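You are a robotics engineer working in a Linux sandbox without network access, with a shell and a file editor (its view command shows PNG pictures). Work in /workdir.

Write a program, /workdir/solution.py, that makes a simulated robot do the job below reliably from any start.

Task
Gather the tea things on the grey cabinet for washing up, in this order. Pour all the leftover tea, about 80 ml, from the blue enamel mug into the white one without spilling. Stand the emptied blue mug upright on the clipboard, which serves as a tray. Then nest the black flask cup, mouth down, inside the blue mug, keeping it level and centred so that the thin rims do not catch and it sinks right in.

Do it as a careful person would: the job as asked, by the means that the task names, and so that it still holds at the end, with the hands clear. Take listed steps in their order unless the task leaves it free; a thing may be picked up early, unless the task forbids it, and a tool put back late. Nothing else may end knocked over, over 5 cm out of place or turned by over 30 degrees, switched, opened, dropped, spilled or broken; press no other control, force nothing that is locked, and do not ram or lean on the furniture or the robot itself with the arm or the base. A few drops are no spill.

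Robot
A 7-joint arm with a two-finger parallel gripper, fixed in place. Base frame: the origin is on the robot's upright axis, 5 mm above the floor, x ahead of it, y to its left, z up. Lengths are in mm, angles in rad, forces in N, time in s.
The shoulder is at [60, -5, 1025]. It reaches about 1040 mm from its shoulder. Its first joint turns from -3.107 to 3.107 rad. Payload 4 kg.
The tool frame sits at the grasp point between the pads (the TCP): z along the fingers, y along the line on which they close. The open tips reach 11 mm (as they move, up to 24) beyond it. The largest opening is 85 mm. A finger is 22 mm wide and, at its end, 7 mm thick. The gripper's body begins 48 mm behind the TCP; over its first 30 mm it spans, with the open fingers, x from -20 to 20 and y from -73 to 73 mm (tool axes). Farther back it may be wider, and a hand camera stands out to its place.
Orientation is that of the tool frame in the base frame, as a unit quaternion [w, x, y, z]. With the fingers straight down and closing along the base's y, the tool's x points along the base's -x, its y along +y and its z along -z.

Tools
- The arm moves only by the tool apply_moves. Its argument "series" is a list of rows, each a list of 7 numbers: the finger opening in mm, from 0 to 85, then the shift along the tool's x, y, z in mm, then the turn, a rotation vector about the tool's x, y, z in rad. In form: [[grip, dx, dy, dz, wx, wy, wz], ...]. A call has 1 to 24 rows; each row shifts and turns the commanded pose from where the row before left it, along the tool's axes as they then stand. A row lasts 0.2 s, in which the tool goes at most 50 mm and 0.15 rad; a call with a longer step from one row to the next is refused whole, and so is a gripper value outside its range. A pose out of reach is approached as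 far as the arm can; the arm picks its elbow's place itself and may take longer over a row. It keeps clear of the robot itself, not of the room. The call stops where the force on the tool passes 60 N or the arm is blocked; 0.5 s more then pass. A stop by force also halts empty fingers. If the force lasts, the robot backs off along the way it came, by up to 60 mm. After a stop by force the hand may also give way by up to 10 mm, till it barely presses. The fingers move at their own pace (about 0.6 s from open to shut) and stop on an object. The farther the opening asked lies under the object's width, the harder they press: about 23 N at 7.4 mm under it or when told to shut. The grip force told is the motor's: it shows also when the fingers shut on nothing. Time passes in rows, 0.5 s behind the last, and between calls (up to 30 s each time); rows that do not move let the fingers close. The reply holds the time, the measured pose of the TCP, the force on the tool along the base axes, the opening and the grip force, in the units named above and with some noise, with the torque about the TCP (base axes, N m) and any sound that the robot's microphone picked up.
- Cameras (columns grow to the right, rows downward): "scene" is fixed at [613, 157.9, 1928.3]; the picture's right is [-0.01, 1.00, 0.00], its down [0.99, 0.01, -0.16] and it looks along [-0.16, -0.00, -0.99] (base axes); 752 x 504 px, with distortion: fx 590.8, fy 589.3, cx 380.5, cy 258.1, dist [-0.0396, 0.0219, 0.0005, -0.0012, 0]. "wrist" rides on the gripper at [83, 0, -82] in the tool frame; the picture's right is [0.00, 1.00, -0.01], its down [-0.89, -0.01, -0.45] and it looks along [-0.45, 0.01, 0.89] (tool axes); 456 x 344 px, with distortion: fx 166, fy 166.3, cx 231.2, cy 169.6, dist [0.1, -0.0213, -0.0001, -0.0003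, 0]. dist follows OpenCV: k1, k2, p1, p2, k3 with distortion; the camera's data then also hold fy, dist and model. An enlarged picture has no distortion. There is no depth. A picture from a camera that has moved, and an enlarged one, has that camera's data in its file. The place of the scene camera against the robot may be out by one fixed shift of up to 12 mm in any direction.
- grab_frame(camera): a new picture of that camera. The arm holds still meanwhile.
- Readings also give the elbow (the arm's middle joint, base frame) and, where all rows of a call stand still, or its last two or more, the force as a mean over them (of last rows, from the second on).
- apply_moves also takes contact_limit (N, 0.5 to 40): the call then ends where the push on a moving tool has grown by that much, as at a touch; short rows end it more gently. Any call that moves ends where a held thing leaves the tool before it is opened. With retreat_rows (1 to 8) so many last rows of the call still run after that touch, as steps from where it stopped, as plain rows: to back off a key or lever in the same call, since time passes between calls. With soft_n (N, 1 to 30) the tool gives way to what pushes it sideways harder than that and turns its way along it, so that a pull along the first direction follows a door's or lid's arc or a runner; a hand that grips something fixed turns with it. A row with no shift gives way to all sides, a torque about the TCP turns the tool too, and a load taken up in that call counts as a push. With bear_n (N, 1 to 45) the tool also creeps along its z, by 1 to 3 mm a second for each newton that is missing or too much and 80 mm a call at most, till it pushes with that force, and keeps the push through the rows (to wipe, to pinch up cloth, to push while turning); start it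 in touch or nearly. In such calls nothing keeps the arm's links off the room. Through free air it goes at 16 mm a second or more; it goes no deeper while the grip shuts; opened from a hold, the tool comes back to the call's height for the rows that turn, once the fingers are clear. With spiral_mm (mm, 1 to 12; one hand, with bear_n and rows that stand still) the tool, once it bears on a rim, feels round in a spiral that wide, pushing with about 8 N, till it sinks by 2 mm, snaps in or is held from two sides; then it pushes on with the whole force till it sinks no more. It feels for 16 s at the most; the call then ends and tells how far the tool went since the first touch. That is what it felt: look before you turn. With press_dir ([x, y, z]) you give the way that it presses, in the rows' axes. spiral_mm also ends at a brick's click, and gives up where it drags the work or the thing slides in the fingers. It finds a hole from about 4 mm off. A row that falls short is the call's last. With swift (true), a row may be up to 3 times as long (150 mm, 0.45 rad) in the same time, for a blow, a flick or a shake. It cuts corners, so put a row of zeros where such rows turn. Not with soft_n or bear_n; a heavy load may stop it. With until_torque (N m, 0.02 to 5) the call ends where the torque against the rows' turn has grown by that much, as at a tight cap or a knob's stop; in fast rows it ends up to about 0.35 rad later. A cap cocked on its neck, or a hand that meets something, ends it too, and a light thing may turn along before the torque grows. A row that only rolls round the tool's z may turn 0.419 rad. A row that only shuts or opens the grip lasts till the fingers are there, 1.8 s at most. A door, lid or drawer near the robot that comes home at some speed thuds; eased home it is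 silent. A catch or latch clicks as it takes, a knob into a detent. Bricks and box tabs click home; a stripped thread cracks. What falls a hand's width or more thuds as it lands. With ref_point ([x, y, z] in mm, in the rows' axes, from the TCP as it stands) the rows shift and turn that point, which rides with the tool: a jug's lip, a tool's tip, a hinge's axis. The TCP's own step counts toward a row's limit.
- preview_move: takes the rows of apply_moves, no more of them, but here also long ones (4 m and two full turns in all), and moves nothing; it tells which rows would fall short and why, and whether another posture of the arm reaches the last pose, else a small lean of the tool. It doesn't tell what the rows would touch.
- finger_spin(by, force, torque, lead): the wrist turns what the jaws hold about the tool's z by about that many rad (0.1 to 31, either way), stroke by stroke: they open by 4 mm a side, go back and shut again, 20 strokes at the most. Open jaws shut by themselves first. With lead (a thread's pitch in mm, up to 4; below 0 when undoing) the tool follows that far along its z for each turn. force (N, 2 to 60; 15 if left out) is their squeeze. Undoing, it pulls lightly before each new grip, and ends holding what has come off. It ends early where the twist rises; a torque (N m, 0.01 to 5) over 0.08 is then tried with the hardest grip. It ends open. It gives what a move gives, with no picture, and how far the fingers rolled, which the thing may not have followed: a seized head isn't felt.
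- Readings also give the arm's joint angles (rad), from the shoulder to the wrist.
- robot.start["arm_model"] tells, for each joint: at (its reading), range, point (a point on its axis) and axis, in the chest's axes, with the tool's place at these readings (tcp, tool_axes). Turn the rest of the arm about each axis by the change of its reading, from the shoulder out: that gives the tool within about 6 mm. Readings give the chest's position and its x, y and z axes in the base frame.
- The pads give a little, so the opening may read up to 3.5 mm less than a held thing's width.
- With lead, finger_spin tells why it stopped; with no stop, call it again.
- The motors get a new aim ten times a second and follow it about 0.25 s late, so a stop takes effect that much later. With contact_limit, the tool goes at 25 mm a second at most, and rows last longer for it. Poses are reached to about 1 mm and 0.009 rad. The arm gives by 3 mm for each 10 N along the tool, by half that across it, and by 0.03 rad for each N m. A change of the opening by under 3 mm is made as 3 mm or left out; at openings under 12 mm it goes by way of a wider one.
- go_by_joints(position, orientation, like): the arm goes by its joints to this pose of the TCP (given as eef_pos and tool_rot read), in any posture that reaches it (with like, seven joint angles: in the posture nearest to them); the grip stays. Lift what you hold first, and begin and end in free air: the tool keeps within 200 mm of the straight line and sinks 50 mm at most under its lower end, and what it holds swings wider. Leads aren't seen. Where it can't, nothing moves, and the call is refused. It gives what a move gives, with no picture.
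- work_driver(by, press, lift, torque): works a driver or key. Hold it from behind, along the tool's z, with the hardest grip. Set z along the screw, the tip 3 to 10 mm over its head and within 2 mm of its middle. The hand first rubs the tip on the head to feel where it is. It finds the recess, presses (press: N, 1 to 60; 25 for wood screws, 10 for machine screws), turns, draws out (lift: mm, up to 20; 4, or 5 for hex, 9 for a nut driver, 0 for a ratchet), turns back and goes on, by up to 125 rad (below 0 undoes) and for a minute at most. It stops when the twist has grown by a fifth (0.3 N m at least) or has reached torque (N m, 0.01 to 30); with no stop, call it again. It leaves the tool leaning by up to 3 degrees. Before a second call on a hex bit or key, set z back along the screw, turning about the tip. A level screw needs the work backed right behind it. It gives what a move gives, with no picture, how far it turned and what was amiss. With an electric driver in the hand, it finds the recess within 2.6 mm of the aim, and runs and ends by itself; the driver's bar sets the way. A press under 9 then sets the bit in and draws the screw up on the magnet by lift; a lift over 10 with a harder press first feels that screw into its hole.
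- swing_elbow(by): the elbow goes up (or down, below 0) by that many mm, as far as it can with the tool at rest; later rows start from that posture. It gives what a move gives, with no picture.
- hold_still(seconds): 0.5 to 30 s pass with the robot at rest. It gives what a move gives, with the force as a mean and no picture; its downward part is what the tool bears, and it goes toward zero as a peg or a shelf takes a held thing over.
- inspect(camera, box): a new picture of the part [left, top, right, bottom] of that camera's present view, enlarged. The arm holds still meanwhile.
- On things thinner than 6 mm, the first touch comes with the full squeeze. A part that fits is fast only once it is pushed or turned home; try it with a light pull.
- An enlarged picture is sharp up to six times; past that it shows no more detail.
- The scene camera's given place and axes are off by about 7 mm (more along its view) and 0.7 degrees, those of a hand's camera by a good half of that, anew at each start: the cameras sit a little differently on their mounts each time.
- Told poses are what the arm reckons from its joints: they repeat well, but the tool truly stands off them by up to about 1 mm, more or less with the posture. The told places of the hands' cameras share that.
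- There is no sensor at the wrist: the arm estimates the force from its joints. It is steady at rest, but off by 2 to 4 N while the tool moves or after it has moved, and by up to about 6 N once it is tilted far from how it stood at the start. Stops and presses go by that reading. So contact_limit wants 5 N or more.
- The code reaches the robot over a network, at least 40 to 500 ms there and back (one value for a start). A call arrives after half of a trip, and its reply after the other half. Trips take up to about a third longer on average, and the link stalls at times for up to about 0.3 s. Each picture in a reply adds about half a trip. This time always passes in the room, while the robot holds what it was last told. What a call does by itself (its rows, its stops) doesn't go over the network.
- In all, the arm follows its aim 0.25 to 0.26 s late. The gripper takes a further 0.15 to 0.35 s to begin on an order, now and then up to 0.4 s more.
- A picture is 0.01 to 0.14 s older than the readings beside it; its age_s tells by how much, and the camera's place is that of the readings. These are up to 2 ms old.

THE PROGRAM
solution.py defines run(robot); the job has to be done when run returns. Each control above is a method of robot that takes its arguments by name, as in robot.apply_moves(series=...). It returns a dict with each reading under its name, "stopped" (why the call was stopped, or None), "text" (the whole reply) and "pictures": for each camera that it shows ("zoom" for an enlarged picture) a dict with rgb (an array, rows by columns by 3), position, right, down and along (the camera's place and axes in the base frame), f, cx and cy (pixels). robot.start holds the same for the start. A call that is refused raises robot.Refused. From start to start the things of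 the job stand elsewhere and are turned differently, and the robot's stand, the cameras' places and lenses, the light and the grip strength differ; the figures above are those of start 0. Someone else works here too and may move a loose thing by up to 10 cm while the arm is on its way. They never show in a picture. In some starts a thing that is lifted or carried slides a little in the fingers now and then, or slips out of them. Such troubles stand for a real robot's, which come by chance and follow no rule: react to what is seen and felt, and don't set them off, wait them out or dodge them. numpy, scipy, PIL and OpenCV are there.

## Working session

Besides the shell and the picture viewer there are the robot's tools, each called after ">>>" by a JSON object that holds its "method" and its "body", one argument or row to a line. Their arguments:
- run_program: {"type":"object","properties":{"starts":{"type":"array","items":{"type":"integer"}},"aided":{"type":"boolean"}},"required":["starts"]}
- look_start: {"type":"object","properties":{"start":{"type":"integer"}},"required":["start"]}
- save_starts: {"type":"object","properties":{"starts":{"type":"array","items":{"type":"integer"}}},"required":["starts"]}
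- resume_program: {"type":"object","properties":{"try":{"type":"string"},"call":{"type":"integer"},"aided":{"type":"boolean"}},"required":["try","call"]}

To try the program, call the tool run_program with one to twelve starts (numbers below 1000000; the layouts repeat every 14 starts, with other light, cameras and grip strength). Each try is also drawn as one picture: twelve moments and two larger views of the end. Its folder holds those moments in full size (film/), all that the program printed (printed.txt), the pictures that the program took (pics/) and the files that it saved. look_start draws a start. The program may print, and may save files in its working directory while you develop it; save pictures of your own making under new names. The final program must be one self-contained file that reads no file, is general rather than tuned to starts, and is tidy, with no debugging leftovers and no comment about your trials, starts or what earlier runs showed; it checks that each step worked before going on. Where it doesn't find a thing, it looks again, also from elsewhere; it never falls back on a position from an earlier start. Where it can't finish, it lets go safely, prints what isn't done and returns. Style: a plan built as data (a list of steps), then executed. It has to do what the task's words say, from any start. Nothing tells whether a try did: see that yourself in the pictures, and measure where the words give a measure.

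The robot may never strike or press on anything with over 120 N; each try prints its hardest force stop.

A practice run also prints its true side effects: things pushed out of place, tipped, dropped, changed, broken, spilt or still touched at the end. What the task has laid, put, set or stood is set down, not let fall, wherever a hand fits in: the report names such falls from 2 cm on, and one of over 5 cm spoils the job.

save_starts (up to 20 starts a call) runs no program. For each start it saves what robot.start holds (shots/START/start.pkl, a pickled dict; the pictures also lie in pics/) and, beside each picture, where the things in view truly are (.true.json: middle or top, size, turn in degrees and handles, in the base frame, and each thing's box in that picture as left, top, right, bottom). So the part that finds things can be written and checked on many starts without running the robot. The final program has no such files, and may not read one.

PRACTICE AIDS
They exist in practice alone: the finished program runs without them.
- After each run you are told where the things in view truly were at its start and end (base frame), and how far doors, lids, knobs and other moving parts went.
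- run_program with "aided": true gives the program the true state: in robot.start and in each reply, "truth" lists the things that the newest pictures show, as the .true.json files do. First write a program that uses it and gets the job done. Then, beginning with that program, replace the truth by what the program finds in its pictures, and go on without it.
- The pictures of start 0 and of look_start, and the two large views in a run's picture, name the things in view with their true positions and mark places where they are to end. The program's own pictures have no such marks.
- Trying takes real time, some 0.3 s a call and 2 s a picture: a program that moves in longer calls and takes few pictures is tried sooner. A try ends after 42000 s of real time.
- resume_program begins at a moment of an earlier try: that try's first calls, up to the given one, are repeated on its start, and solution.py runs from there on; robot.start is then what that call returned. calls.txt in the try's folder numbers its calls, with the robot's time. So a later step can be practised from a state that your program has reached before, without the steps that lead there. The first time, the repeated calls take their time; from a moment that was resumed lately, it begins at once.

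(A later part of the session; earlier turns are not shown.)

View /workdir/tmp/a.png

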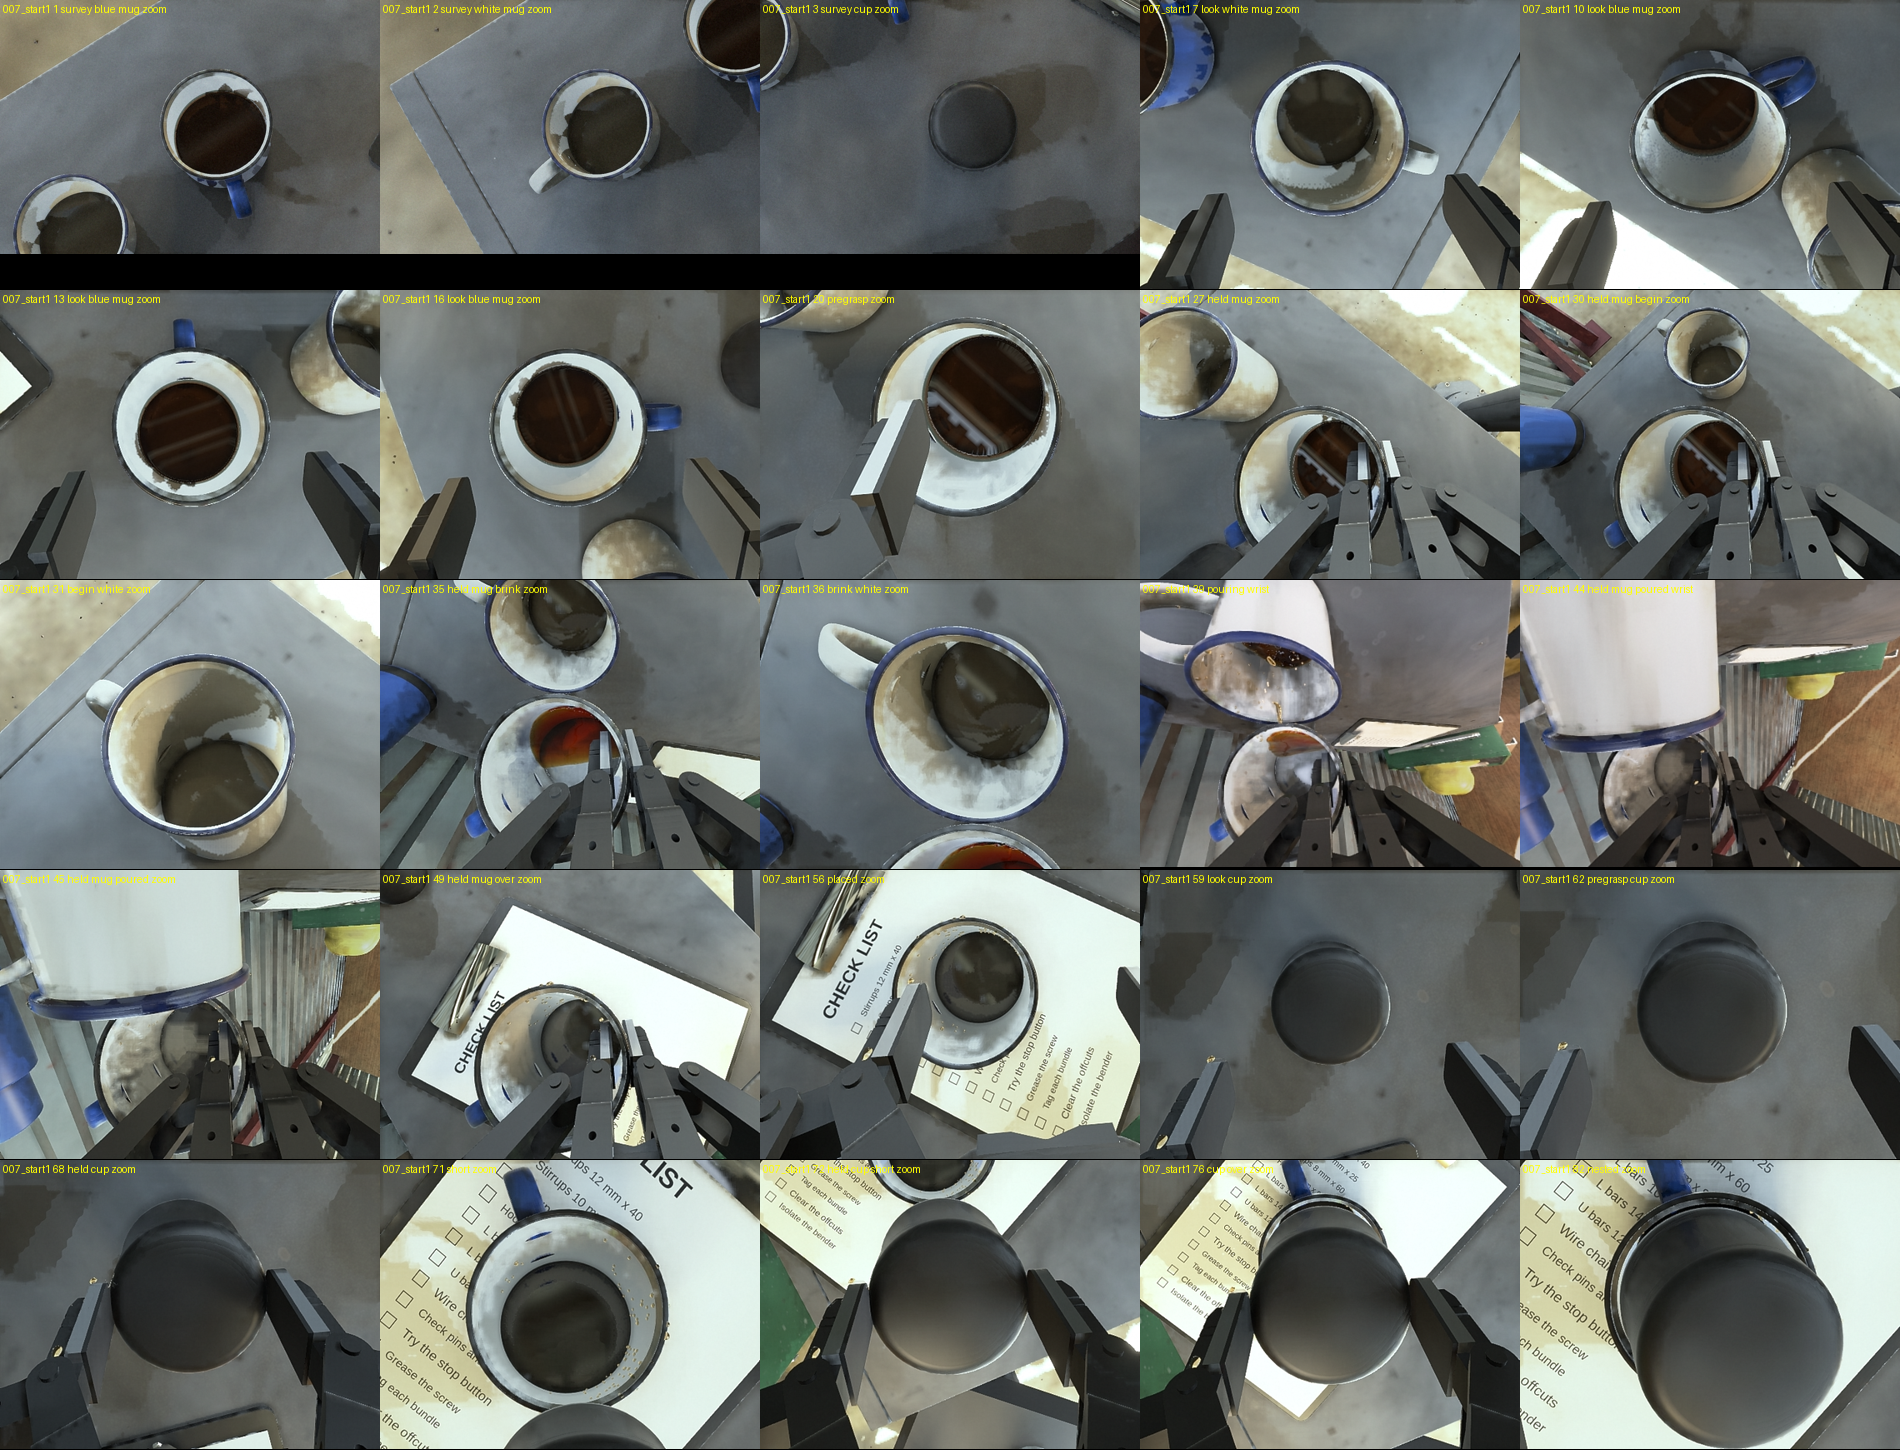

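```bash
cd /workdir && ls -la . src dev runs && cat src/a_head.py src/b_vision.py
```

```text
.:
total 72
drwxr-xr-x  9 agent agent  4096 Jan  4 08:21 .
drwxr-xr-x 22 root  root   4096 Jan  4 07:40 ..
drwxr-xr-x  2 agent agent  4096 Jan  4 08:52 dev
drwxr-xr-x  2 agent agent  4096 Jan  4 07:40 pics
drwxr-xr-x  9 agent agent  4096 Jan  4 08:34 runs
drwxr-xr-x 62 agent agent  4096 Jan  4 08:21 shots
-rw-r--r--  1 agent agent 36104 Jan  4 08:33 solution.py
drwxr-xr-x  2 agent agent  4096 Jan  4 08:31 src
drwxr-xr-x  3 agent agent  4096 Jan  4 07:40 start0
drwxr-xr-x  2 agent agent  4096 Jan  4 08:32 tmp

dev:
total 64
drwxr-xr-x 2 agent agent 4096 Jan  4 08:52 .
drwxr-xr-x 9 agent agent 4096 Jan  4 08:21 ..
-rw-r--r-- 1 agent agent 5681 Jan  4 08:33 aided.py
-rw-r--r-- 1 agent agent 4400 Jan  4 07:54 base.py
-rw-r--r-- 1 agent agent 1933 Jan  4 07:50 e1.py
-rw-r--r-- 1 agent agent 1922 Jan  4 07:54 e2.py
-rw-r--r-- 1 agent agent 1164 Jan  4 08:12 e3.py
-rw-r--r-- 1 agent agent  999 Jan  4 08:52 lg.py
-rw-r--r-- 1 agent agent 1310 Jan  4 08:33 logger.py
-rw-r--r-- 1 agent agent  422 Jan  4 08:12 sheet.py
-rw-r--r-- 1 agent agent 2064 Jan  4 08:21 t1.py
-rw-r--r-- 1 agent agent 1113 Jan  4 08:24 t2.py
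-rw-r--r-- 1 agent agent  623 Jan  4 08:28 t3.py
-rw-r--r-- 1 agent agent 2985 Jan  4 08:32 t4.py

runs:
total 36
drwxr-xr-x 9 agent agent 4096 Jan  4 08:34 .
drwxr-xr-x 9 agent agent 4096 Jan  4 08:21 ..
drwxr-xr-x 4 agent agent 4096 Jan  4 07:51 002_start0
drwxr-xr-x 4 agent agent 4096 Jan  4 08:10 003_start0
drwxr-xr-x 4 agent agent 4096 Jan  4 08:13 004_start7
drwxr-xr-x 4 agent agent 4096 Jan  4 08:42 007_start1
drwxr-xr-x 4 agent agent 4096 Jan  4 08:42 007_start10
drwxr-xr-x 4 agent agent 4096 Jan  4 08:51 007_start2
drwxr-xr-x 4 agent agent 4096 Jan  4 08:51 007_start3

src:
total 48
drwxr-xr-x 2 agent agent  4096 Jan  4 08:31 .
drwxr-xr-x 9 agent agent  4096 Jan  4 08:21 ..
-rw-r--r-- 1 agent agent  3322 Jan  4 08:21 a_head.py
-rw-r--r-- 1 agent agent  8629 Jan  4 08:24 b_vision.py
-rw-r--r-- 1 agent agent 12702 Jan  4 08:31 c_arm.py
-rw-r--r-- 1 agent agent  4460 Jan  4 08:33 d_pour.py
"""Pour the tea into the white mug, stand the blue mug on the clipboard, nest the cup in it.

Lengths are in mm, angles in rad, poses are 4 x 4 matrices in the base frame. The frame of a
mug or of the cup lies in the middle of its upper end, with z up and x toward a mug's handle.
"""
from dataclasses import dataclass
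from itertools import product
from typing import Callable

import cv2
import numpy as np
from scipy.optimize import least_squares
from scipy.spatial.transform import Rotation

DEG = np.pi / 180
UP = np.array([0.0, 0.0, 1.0])

# Nominal shapes of the things.
RIM_RADIUS, RIM_BEAD, MUG_RADIUS, MUG_HEIGHT, MUG_FLOOR = 42.0, 2.0, 44.0, 80.0, 4.0
HANDLE = np.array([[50, -10], [56, -9], [62, -11], [67, -14], [71, -20], [74, -30],
                   [68, -46], [54, -58]], float)  # radius and height along the strap
CUP_RADIUS, CUP_SHOULDER, CUP_FILLET, CUP_HEIGHT = 37.0, 27.5, 7.0, 66.5
FLASK_RADIUS, FLASK_HEIGHT = 38.0, 255.0
PAPER_SIZE, BOARD_THICKNESS = np.array([210.0, 290.0]), 4.5
CABINET_SIZE, CABINET_HEIGHT = np.array([444.0, 738.0]), 900.0


class Trouble(Exception):
    """A step has not worked."""


# ---------------------------------------------------------------- geometry

def unit(v):
    return v / np.maximum(np.linalg.norm(v, axis=-1, keepdims=True), 1e-9)


def wrap(angle):
    return (angle + np.pi) % (2 * np.pi) - np.pi


def heading(azimuth):
    return np.stack([np.cos(azimuth), np.sin(azimuth), np.zeros_like(azimuth)], -1)


def around(count):
    return np.arange(count) * 2 * np.pi / count


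def apart(a, b):
    """Level distance between points."""
    return np.linalg.norm((a - b)[..., :2], axis=-1)


def shift(offset):
    offset = np.asarray(offset, float)
    pose = np.tile(np.eye(4), offset.shape[:-1] + (1, 1))
    pose[..., :3, 3] = offset
    return pose


def turn(vector):
    vector = np.asarray(vector, float)
    pose = np.tile(np.eye(4), (vector.size // 3, 1, 1))
    pose[:, :3, :3] = Rotation.from_rotvec(vector.reshape(-1, 3)).as_matrix()
    return pose.reshape(vector.shape[:-1] + (4, 4))


def yaw(angle):
    return turn(np.multiply.outer(angle, UP))


def pitch(angle):
    return turn(np.multiply.outer(angle, [0.0, 1.0, 0.0]))


def place(pose):
    return pose[..., :3, 3]


def rotation(pose):
    return Rotation.from_matrix(pose[..., :3, :3]).as_rotvec()


def bearing(pose):
    """Azimuth of the x axis, read off the y axis so that pitching does not change it."""
    return np.arctan2(-pose[..., 0, 1], pose[..., 1, 1])


def tilt(pose):
    return np.arccos(np.clip(pose[..., 2, 2], -1, 1))


def carried(pose, points):
    """Points given in the frame of a pose (or of many), in the base frame."""
    return points @ np.swapaxes(pose[..., :3, :3], -1, -2) + place(pose)[..., None, :]


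def grid(centre, reach, step):
    """A level square of points; x grows along its rows."""
    ticks = np.arange(-round(reach / step), round(reach / step) + 1) * float(step)
    x, y = np.meshgrid(ticks, ticks)
    return centre + np.stack([x, y, 0 * x], -1)


@dataclass
class Rectangle:
    pose: np.ndarray
    size: np.ndarray

    def depth(self, points):
        """How far inside the nearest edge the points lie."""
        local = (points - place(self.pose)) @ self.pose[:3, :2]
        return np.min(self.size / 2 - np.abs(local), -1)


# ---------------------------------------------------------------- pictures

class View:
    """A picture with its camera; `error` is the shift and turn of the camera on its mount."""

    def __init__(self, picture, error):
        self.rgb = picture["rgb"].astype(np.float32)
        self.size = np.array(self.rgb.shape[1::-1])
        self.told = shift(picture["position"])
        self.told[:3, :3] = np.column_stack([picture[k] for k in ("right", "down", "along")])
        self.focal = np.array([picture["f"], picture.get("fy", picture["f"])])
        self.centre = np.array([picture["cx"], picture["cy"]])
        self.distortion = picture.get("dist", np.zeros(5))
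        self.tone = np.log(cv2.GaussianBlur(self.rgb, (0, 0), 0.8) + 25)
        self.light = self.tone.mean(-1)
        self.blue = self.tone[..., 2] - self.tone[..., 0]
        self.correct(error)

    def correct(self, error):
        self.pose = self.told @ shift(error[:3]) @ turn(error[3:])
        self.eye = place(self.pose)

    def project(self, points):
        x, y, z = np.moveaxis((points - self.eye) @ self.pose[:3, :3], -1, 0)
        x, y = x / np.maximum(z, 1), y / np.maximum(z, 1)
        k1, k2, p1, p2, k3 = self.distortion
        r2 = x * x + y * y
        gain = 1 + r2 * (k1 + r2 * (k2 + r2 * k3))
        bent = np.stack([x * gain + 2 * p1 * x * y + p2 * (r2 + 2 * x * x),
                         y * gain + 2 * p2 * x * y + p1 * (r2 + 2 * y * y)], -1)
        return np.where(((z > 1) & (r2 < 3))[..., None], bent * self.focal + self.centre, -1e4)

    def inside(self, pixels):
        return np.all((pixels >= 1) & (pixels <= self.size - 2), -1)

    def at(self, image, points, outside=0.0):
        return sample(image, self.project(points), outside)


def sample(image, pixels, outside=0.0):
    table = pixels.reshape(len(pixels), -1, 2).astype(np.float32)
    values = cv2.remap(image, table, None, cv2.INTER_LINEAR, borderValue=(outside,) * 4)
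    return values.reshape(pixels.shape[:-1] + image.shape[2:])


def slopes(image):
    return [cv2.Sobel(image, cv2.CV_32F, *order, scale=1 / 8) for order in ((1, 0), (0, 1))]


def edge_field(tone, faint=0.012):
    """Edge normals as doubled angles; their length is near 1 wherever an edge is clear."""
    gx, gy = slopes(tone)
    xx, yy, xy = (gx * gx).mean(-1), (gy * gy).mean(-1), (gx * gy).mean(-1)
    return np.nan_to_num(np.dstack([xx - yy, 2 * xy]) / (xx + yy + faint ** 2)[..., None])


# ---------------------------------------------------------------- outlines of round things

def ring_outline(eye, height, radius, bead, count):
    """Points and outward normals where rays from the eye graze a ring with a round section."""
    radial = heading(around(count))
    core = radial * radius + UP * height
    normals = unit(np.cross(np.cross(UP, radial), eye[..., None, :] - core))
    return core + bead * normals, normals


def rim_outline(eye, count, radius=RIM_RADIUS):
    """The edge from a mug's dark rim to its white inside, in the mug's frame."""
    points, normals = ring_outline(eye, -RIM_BEAD, radius, -RIM_BEAD, count)
    return points, -normals


def cup_outline(eye, count):
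    """The silhouette of the cup standing mouth down, in the cup's frame."""
    top, top_normals = ring_outline(eye, -CUP_FILLET, CUP_SHOULDER, CUP_FILLET, count)
    foot, foot_normals = ring_outline(eye, -CUP_HEIGHT, CUP_RADIUS, 0, count)
    taper = (CUP_RADIUS - CUP_SHOULDER - CUP_FILLET) / (CUP_HEIGHT - CUP_FILLET)
    toward = np.arctan2(eye[..., 1:2], eye[..., :1])
    grazing = (CUP_RADIUS - taper * (eye[..., 2] + CUP_HEIGHT)) / (apart(eye, 0) + 1e-6)
    half = np.arccos(np.clip(grazing, -1, 1))[..., None]
    near = (np.abs(wrap(around(count) - toward)) < half)[..., None]
    heights = np.tile(np.linspace(4, CUP_HEIGHT - CUP_FILLET - 4, count // 8), 2)[:, None]
    side_normals = heading(toward + half * np.repeat([-1, 1], count // 8))
    sides = side_normals * (CUP_RADIUS - taper * heights) + UP * (heights - CUP_HEIGHT)
    return (np.concatenate([np.where(near, foot, top), sides], -2),
            np.concatenate([np.where(near, foot_normals, top_normals), side_normals], -2))


def drawn(view, outline, pose, count):
    """Pixels and picture normals of a thing's outline at a pose (or at many)."""
    eye = np.einsum("...i,...ij->...j", view.eye - place(pose), pose[..., :3, :3])
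    points, normals = outline(eye, count)
    along = unit(np.cross(eye[..., None, :] - points, normals))
    pixels = view.project(carried(pose, points))
    tangents = unit(view.project(carried(pose, points + 0.2 * along)) - pixels)
    return pixels, tangents[..., ::-1] * [-1, 1]


def search(view, outline, centre, reach, step, count, allowed=None):
    """The places round a centre where an upright thing's outline best meets dark-to-light edges."""
    places = grid(centre, reach, step)
    pixels, normals = drawn(view, outline, shift(places), 32)
    spacing = step * view.focal[0] / np.linalg.norm(centre - view.eye)
    rise = np.dstack(slopes(view.light))
    rise /= np.sqrt((rise ** 2).sum(-1, keepdims=True) + FAINT[outline] ** 2)
    field = np.dstack([edge_field(view.tone, FAINT[outline]), rise])
    found = sample(cv2.GaussianBlur(field, (0, 0), max(0.3, 0.35 * spacing)), pixels)
    nx, ny = np.moveaxis(normals, -1, 0)
    score = (found * np.stack([nx * nx - ny * ny, 2 * nx * ny, nx, ny], -1)).sum(-1).mean(-1)
    if allowed:
        score[~allowed(places)] = -2
    best = []
    for _ in range(count):
        best.append(places[np.unravel_index(score.argmax(), score.shape)])
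        search.scores.append(score.max())
        score[apart(places, best[-1]) < 45] = -2
    return best
search.scores=[]
FAINT={rim_outline:.06,cup_outline:.012}


def find_flask(views, centre, reach):
    """The foot of the tall blue flask, from wide pictures that may each show a part of it."""
    places = grid(centre, reach, 5)
    score = np.zeros(places.shape[:2])
    for view in views:
        blue = np.clip((view.blue - np.median(view.blue) - 0.4) / 0.1, -1, 1)
        toward = unit((view.eye - places) * [1, 1, 0])
        aside = np.cross(UP, toward)
        for height, angle in product(range(20, 200, 25), (-60 * DEG, 0, 60 * DEG)):
            skin = FLASK_RADIUS * (np.cos(angle) * toward + np.sin(angle) * aside)
            score += view.at(blue, places + skin + UP * height)
        for angle in (-50 * DEG, 0, 50 * DEG):
            before = (FLASK_RADIUS + 6) * (np.cos(angle) * toward + np.sin(angle) * aside)
            score -= 1 + view.at(blue, places + before, -1)
    find_flask.score=score.max()
    return places[np.unravel_index(score.argmax(), score.shape)] if score.max() > 2.5 else None


def find_rectangle(view, centre, reach, sizes, bright, holding=()):
    """The level rectangle whose sides best meet edges, and the share of them that does."""
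    step = 3
    places = grid(centre, reach, step)
    tone = view.at(view.tone, places, np.nan)
    if bright:
        field = np.nan_to_num(np.dstack(slopes(tone.mean(-1))))
        field /= np.sqrt((field ** 2).sum(-1, keepdims=True) + 0.12 ** 2)
    else:
        field = edge_field(tone, 0.02)
    middle, ticks = len(places) // 2, places[0, :, 0] - centre[0]
    best, best_score = None, -np.inf
    for degrees in np.arange(0, 180, 1.0):
        matrix = cv2.getRotationMatrix2D((middle, middle), degrees, 1)
        turned = cv2.warpAffine(field, matrix, field.shape[:2])
        frame = shift(centre) @ yaw(degrees * DEG)
        if bright:
            across, along = np.moveaxis(turned @ frame[:2, :2].astype(np.float32), -1, 0)
        else:
            across = turned @ heading(2 * degrees * DEG)[:2].astype(np.float32)
            across, along = np.maximum(across, 0) ** 3, np.maximum(-across, 0) ** 3
        for size in sizes:
            w, h = np.round(size / step / 2).astype(int)
            a, b = cv2.blur(across, (1, 2 * h + 1)), cv2.blur(along, (2 * w + 1, 1))
            far = np.roll(a, -w, 1) + np.roll(b, -h, 0)
            score = (np.roll(a, w, 1) + np.roll(b, h, 0) + (-far if bright else far)) / 4
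            allowed = np.abs(ticks)[:, None] < reach - size / 2
            for point in holding:
                allowed &= np.abs(ticks[:, None] - (point - centre) @ frame[:3, :2]) < size / 2 - 25
            score *= np.outer(allowed[:, 1], allowed[:, 0])
            if score.max() > best_score:
                row, column = np.unravel_index(score.argmax(), score.shape)
                best = Rectangle(frame @ shift([ticks[column], ticks[row], 0]), size)
                best_score = score.max()
    return best, best_score
```

```bash
cd /workdir && cat src/c_arm.py src/d_pour.py
```

```text
# ---------------------------------------------------------------- the arm

DOWN = np.diag([1.0, -1.0, -1.0, 1.0])  # fingers down, hand camera toward +x
OPEN, AJAR, SHUT = 85.0, 36.0, 0.0

# Joint ranges for planning: elbow up, short of the stops, the mast and the singular postures.
JOINT_LOW = np.array([-1.9, -0.1, 0.15, -2.9, 0.1, -3.0])
JOINT_HIGH = np.array([1.5, 1.5, 2.5, 2.9, 2.03, 3.0])
JOINT_EASE = np.array([0.2, 0.3, 0.2, 0.3, 0.1, 0.25])
CLEARANCE = 25.0  # a gap that counts as ample


def hand_balls(opening):
    """Balls (x, y, z, radius) in the tool frame round the fingers, hand, cameras and wrist."""
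    half = opening / 2
    finger = [[0, half + 4, 8, 13], [0, half + 8, -15, 15], [0, half + 18, -38, 18],
              [0, half / 3 + 42, -68, 22], [55, 24, -165, 32]]
    middle = [[0, 0, -90, 42], [0, 0, -140, 44], [0, 0, -195, 48], [0, 0, -250, 50],
              [0, 0, -310, 65], [88, 0, -94, 26], [58, 0, -105, 20]]
    return np.vstack([finger, np.multiply(finger, [1, -1, 1, 1]), middle])


def between(start, end, swing=None):
    """Poses along the straight way, turning about the upright by `swing`."""
    if swing is None:
        swing = wrap(bearing(end) - bearing(start))
    rest = rotation(np.linalg.inv(yaw(swing) @ start) @ end)
    way = place(end) - place(start)
    count = int(max(np.linalg.norm(way) / 15, (abs(swing) + np.linalg.norm(rest)) / 0.07)) + 1
    part = np.arange(1, count + 1) / count
    poses = yaw(part * swing) @ start @ turn(part[:, None] * rest)
    poses[:, :3, 3] = place(start) + part[:, None] * way
    return poses


class Arm:
    """Moves and pictures in the base frame, and a model of the arm's posture."""

    def __init__(self, robot):
        self.robot, self.grip = robot, OPEN
        self.note(robot.start)
        model = robot.start["arm_model"]
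        points = np.array(model["point"] + [model["tcp"]])
        self.links = np.linalg.norm(np.diff(points[[1, 3, 5, 7]], axis=0), axis=1)
        self.shoulder = np.add(robot.start["chest position"], [*points[0, :2], points[1, 2]])
        self.errors = {"scene": np.zeros(6), "wrist": np.zeros(6)}
        self.lenses = {name: View(robot.start["pictures"][name], self.errors[name])
                       for name in self.errors}
        self.mount = np.linalg.inv(self.pose) @ self.lenses["wrist"].told

    def note(self, reply):
        self.pose = shift(reply["eef_pos"])
        self.pose[:3, :3] = Rotation.from_quat(np.roll(reply["tool_rot"], -1)).as_matrix()
        self.width, self.angles = reply["width"], reply["joint angles"]
        self.stopped = reply["stopped"]

    def posture(self, poses):
        """Joints 1, 2 and 4 to 7 with joint 3 at zero, and the places of elbow and wrist."""
        upper, fore, hand = self.links
        wrist = place(poses) - hand * poses[..., :3, 2]
        x, y, z = np.moveaxis(wrist - self.shoulder, -1, 0)
        stretch = (x * x + y * y + z * z - upper ** 2 - fore ** 2) / (2 * upper * fore)
        q1, q4 = np.arctan2(y, x), np.arccos(np.clip(stretch, -1, 1))
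        q2 = (np.arctan2(np.hypot(x, y), z)
              - np.arctan2(fore * np.sin(q4), upper + fore * np.cos(q4)))
        rest = pitch(-q2 - q4) @ yaw(-q1) @ poses
        q5 = -np.arctan2(rest[..., 1, 2], rest[..., 0, 2])
        q7 = np.arctan2(rest[..., 2, 1], rest[..., 2, 0])
        elbow = self.shoulder + upper * (yaw(q1) @ pitch(q2))[..., :3, 2]
        return np.stack([q1, q2, q4, q5, tilt(rest), q7], -1), elbow, wrist

    def follow(self, poses, speed=200.0, rate=0.7, touch=None):
        """Go through the poses; with `touch` (N), stop at a contact and tell if there was one."""
        keys = np.concatenate([self.pose[None], np.reshape(poses, (-1, 4, 4))])
        steps = np.linalg.inv(keys[:-1]) @ keys[1:]
        turns = rotation(steps)
        times = np.cumsum(np.r_[0, 1e-6 + np.maximum(np.linalg.norm(place(steps), axis=1) / speed,
                                                     np.linalg.norm(turns, axis=1) / rate)])
        ticks = np.linspace(0, times[-1], int(times[-1] / 0.2) + 2)
        along = np.interp(ticks, times, np.arange(len(keys)))
        index = np.minimum(along.astype(int), len(steps) - 1)
        part = (along - index)[:, None]
        aims = keys[index] @ shift(part * place(steps)[index]) @ turn(part * turns[index])
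        moves = np.linalg.inv(aims[:-1]) @ aims[1:]
        rows = np.column_stack([np.full(len(moves), self.grip), place(moves), rotation(moves)])
        options = {"contact_limit": touch} if touch else {}
        for series in np.array_split(rows, -(-len(rows) // 24)):
            self.note(self.robot.apply_moves(series=series.tolist(), **options))
            if self.stopped:
                if touch and "force" in self.stopped:
                    return True
                raise Trouble(f"the arm {self.stopped}")
        miss = np.linalg.inv(self.pose) @ keys[-1]
        if np.linalg.norm(place(miss)) > 10 or np.linalg.norm(rotation(miss)) > 0.06:
            raise Trouble("the arm fell short of its aim")
        return False

    def rise(self, height, **pace):
        return self.follow(shift(UP * height) @ self.pose, **pace)

    def fingers(self, opening):
        self.grip = opening
        self.note(self.robot.apply_moves(series=[[opening, 0, 0, 0, 0, 0, 0]]))

    def wait(self, seconds):
        self.note(self.robot.hold_still(seconds=seconds))

    def square_elbow(self, pose):
        """Go to a pose nearby in the posture that the model assumes."""
        self.note(self.robot.go_by_joints(
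            position=place(pose).tolist(),
            orientation=np.roll(Rotation.from_matrix(pose[:3, :3]).as_quat(), 1).tolist(),
            like=np.insert(self.posture(pose)[0], 2, 0).tolist()))

    def look(self, camera):
        return View(self.robot.grab_frame(camera=camera)["pictures"][camera], self.errors[camera])

    def zoom(self, camera, point, radius):
        """An enlarged picture of the ball round a point."""
        lens = self.lenses[camera]
        if camera == "wrist":
            lens.told = self.pose @ self.mount
        lens.correct(self.errors[camera])
        across = np.linalg.svd((point - lens.eye)[None])[2][1:]
        pixels = lens.project(point + radius * heading(around(12))[:, :2] @ across)
        if not lens.inside(pixels).any():
            raise Trouble(f"the {camera} camera does not see the place")
        pixels = pixels[pixels[:, 0] > -1e4]
        half = lens.size / 2 * np.clip(np.max(np.ptp(pixels, axis=0) / lens.size), 1 / 6, 0.95)
        middle = np.clip((pixels.min(0) + pixels.max(0)) / 2, half, lens.size - half)
        box = np.round(np.r_[middle - half, middle + half]).astype(int).tolist()
        reply = self.robot.inspect(camera=camera, box=box)
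        return View(reply["pictures"]["zoom"], self.errors[camera])


# ---------------------------------------------------------------- finding ways

def mug_points(handle):
    """Points on a mug whose handle points to that azimuth."""
    heights = np.linspace(0, -MUG_HEIGHT, 9)
    radii = np.where(heights < 0, RIM_RADIUS + 1, MUG_RADIUS)
    wall = radii[:, None, None] * heading(around(16)) + heights[:, None, None] * UP
    return np.vstack([wall.reshape(-1, 3), HANDLE[:, :1] * heading(handle) + HANDLE[:, 1:] * UP])


def cup_points():
    ring = CUP_RADIUS * heading(around(16))
    return np.vstack([ring, ring - UP * CUP_HEIGHT])


@dataclass
class Load:
    """A held thing: its pose in the tool frame and points on it in its own frame."""
    name: str
    pose: np.ndarray
    points: np.ndarray

    def tool(self, poses):
        """The tool poses that bring the thing to these poses."""
        return poses @ np.linalg.inv(self.pose)


class Workspace:
    """Where the things stand, and ways between them."""

    def __init__(self, arm):
        self.arm = arm
        self.things = {}  # poses by name
        self.top = CABINET_HEIGHT
        self.cabinet = self.paper = self.load = None

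    def posts(self, without):
        """The standing things as upright cylinders: middle of the upper end, radius."""
        for name, pose in self.things.items():
            if name in without:
                continue
            if name.endswith("mug"):
                yield place(pose), MUG_RADIUS
                yield place(pose @ shift([59, 0, -8])), 16.0
            else:
                yield place(pose), CUP_RADIUS if name == "cup" else FLASK_RADIUS + 12

    def ease(self, poses, opening, load=None, near=()):
        """Per pose: 1 with ample room for joints, hand and load, 0 with none, less if amiss.

        The load and the fingers are meant to come close to the things named in `near`.
        """
        angles, elbow, wrist = self.arm.posture(poses)
        joints = np.min(np.minimum(angles - JOINT_LOW, JOINT_HIGH - angles) / JOINT_EASE, -1)
        balls = hand_balls(opening)
        if load:
            points = carried(load.pose, load.points)
            balls = np.vstack([balls, np.column_stack([points, np.zeros(len(points))])])
        forearm = np.stack([wrist + part * (elbow - wrist) for part in (0.25, 0.5, 0.75)], -2)
        centres = np.concatenate([carried(poses, balls[:, :3]), forearm], -2)
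        radii, behind = np.r_[balls[:, 3], [52] * 3], np.r_[balls[:, 3] > 19, [True] * 3]
        across = self.cabinet.pose[:3, 0]
        across = across * np.sign(across @ place(self.cabinet.pose))
        gaps = self.cabinet.size[0] / 2 + 45 - (centres - place(self.cabinet.pose)) @ across
        held = [load.name] if load else []
        for without, counted in ((held, behind), (held + list(near), ~behind)):
            for top, radius in self.posts(without):
                out, over = apart(centres, top) - radius, centres[..., 2] - top[2]
                gap = np.where((out > 0) & (over > 0), np.hypot(out, over), np.maximum(out, over))
                gaps = np.where(counted, np.minimum(gaps, gap), gaps)
        return np.minimum(1, np.minimum(joints, np.min(gaps - radii, -1) / CLEARANCE))

    def way(self, start, end, opening, load=None):
        """The best of the straight, raised and bent ways between tool poses, and its ease."""
        frame = load.pose if load else DOWN
        first, last = start @ frame, end @ frame
        at_start, at_end = self.ease(np.stack([start, end]), opening, load)
        leeway = max(0, 0.3 - at_start)  # to get out of a tight spot
        short = wrap(bearing(last) - bearing(first))
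        aside = np.cross(UP, unit((place(last) - place(first)) * [1, 1, 0]))
        best, best_ease = None, -np.inf
        for lift, bend, swing in product((None, 0, 40, 85, 140), (0, 70, -70, 150, -150),
                                         (short, short - np.copysign(2 * np.pi, short))):
            a, b = first.copy(), last.copy()
            if lift is not None:
                a[2, 3] = b[2, 3] = max(a[2, 3], b[2, 3]) + lift
            middle = between(a, b, swing)
            bow = np.sin(np.pi * np.arange(1, len(middle) + 1) / len(middle))
            middle = shift(bend * bow[:, None] * aside) @ middle
            poses = np.concatenate([between(first, a), middle, between(b, last)])
            poses = poses @ np.linalg.inv(frame)
            if np.abs(np.diff(self.arm.posture(poses)[0], axis=0)).max() > 1:
                continue
            fading = np.clip(1.4 - np.arange(len(poses)) / 5, 0, 1)
            ease = np.min(self.ease(poses, opening, load) + leeway * fading)
            if ease > max(0, min(at_start + leeway, at_end) - 0.15):
                return poses, at_end
            if ease > best_ease + 0.1:
                best, best_ease = poses, ease
        return best, best_ease

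    def choose(self, options, near=(), costs=0.0):
        """Of runs of tool poses, the one that is best to reach and do: its index, the way to it."""
        arm = self.arm
        opening = arm.width if self.load else arm.grip
        ease = self.ease(options, opening, self.load, near).min(-1)
        travel = np.abs(arm.posture(options[:, 0])[0] - arm.posture(arm.pose)[0]).sum(-1)
        price = costs + 0.03 * travel
        best, best_worth = None, -np.inf
        for index in np.argsort(price - ease)[:12]:
            if ease[index] <= 0 or ease[index] - price[index] < best_worth + 0.1:
                continue
            poses, way_ease = self.way(arm.pose, options[index, 0], opening, self.load)
            worth = min(way_ease, ease[index]) - price[index]
            if way_ease > 0 and worth > best_worth:
                best, best_worth = (index, poses), worth
        if best is None:
            raise Trouble("there is no clear way within reach")
        return best


# ---------------------------------------------------------------- grips and the pour

CARRY_HEIGHT = 28.0  # of a carried mug's foot over the cabinet
HOVER = 60.0  # of the tool over a thing that it looks at
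PAD_HALF_WIDTH, PAD_REACH = 11.0, 16.0  # the reach beyond the TCP is that at the cup's width
CUP_BITE = 10.0
TILTS = np.arange(0, 116, 5) * DEG
BRINK = 9  # index of the last tilt at which no tea runs yet


def hover_poses(point, leans, distance=HOVER):
    """Tool poses all round a point that aim at it, each as a run of one pose."""
    return np.concatenate([shift(point) @ yaw(around(24)) @ pitch(-lean * DEG) @ DOWN
                           @ shift(-distance * UP) for lean in leans])[:, None]


def cup_grip(lean):
    """The tool in the cup's frame; the pads cover only the top of it, so that it can go deep."""
    corner = np.array([-PAD_HALF_WIDTH, 0, PAD_REACH])  # the pads' lowest point
    behind = np.interp(lean, [0, 20 * DEG], [PAD_HALF_WIDTH, 7])
    return shift([-behind, 0, -CUP_BITE]) @ pitch(-lean) @ DOWN @ shift(-corner)


def wall_grip(side, lean):
    """The tool in the frame of a mug that is to pour toward x.

    The pads pinch the wall a quarter turn from the lip. The hand leans back, so that it stays
    high when the mug is tipped past level.
    """
    return shift([0, side * (RIM_RADIUS - 5), -11]) @ pitch(-lean) @ DOWN


def pour_poses(space, load, azimuths):
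    """For each azimuth, the held mug's poses at TILTS, its lip as low over the other as fits."""
    back = np.interp(TILTS / DEG, [0, 20, 45, 60, 115], [75, 52, 19, 15, 12])
    lips = shift(np.outer(back, [-1, 0, 0])) @ pitch(TILTS) @ shift([-RIM_RADIUS, 0, 0])
    poses = (shift(place(space.things["white mug"])) @ yaw(azimuths))[:, None] @ lips
    points = carried(poses, load.points)
    margin = np.interp(TILTS / DEG, [30, 60], [12, 7])[:, None]
    floor = space.top + CARRY_HEIGHT
    for top, radius in space.posts(without=(load.name, "flask")):
        out = np.maximum(apart(points, top) - radius - margin / 2, 0)
        floor = np.maximum(floor, top[2] + margin - 2.5 * out)
    return shift(np.max(floor - points[..., 2], -1)[..., None] * UP) @ poses


def pour_costs(space, poses):
    """Low pours that begin near the mug's place and over the cabinet cost least."""
    begin = place(poses[:, 0])
    height = poses[..., 2, 3] - poses[..., 2, 3].min(0)
    return (height[:, BRINK + 3:].max(-1) / 50 + height[:, 0] / 400
            + apart(begin, place(space.things["blue mug"])) / 2000
            + np.clip(30 - space.cabinet.depth(begin), 0, 60) / 300)


def choose_mug_grip(space):
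    """The tool poses toward the blue mug for the grip that allows the best pour."""
    mug, azimuths, trials = space.things["blue mug"], around(36), []
    for side, lean in product((-1, 1), np.array([40, 30, 20]) * DEG):
        grip = wall_grip(side, lean)
        for handle in side * np.arange(-75, -226, -15) * DEG:
            load = Load("blue mug", np.linalg.inv(grip), mug_points(handle))
            reach = shift(np.outer([60, 30, 0], UP)) @ mug @ yaw(-handle) @ grip
            lifted = shift(UP * CARRY_HEIGHT) @ reach[-1]
            pick = min(space.ease(reach, AJAR, near=["blue mug"]).min(),
                       space.ease(lifted, AJAR, load) + 0.5)
            if pick <= 0:
                continue
            poses = pour_poses(space, load, azimuths)
            ease = np.minimum(pick, space.ease(load.tool(poses[:, ::2]), 10, load,
                                               ["white mug"]).min(-1))
            price = (pour_costs(space, poses) + 0.6 * (40 * DEG - lean)
                     + 0.04 * np.abs(wrap(azimuths - bearing(mug) + handle)))
            trials += [(ease[i], price[i], reach, lifted, load, load.tool(poses[i, 0]))
                       for i in np.flatnonzero(ease > 0)]
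    best, best_worth = None, -np.inf
    for ease, price, reach, lifted, load, begin in sorted(trials, key=lambda t: t[1] - t[0])[:40]:
        if ease - price < best_worth + 0.05:
            break
        way, way_ease = space.way(lifted, begin, 10, load)
        if way_ease > 0:
            worth = min(ease, way_ease + 0.5) - price - (way[:, 2, 3].max() - begin[2, 3]) / 400
            if worth > best_worth:
                best, best_worth = (reach, load), worth
    if best is None:
        raise Trouble("no grip on the blue mug allows a pour")
    choose_mug_grip.worth=best_worth
    return best
```

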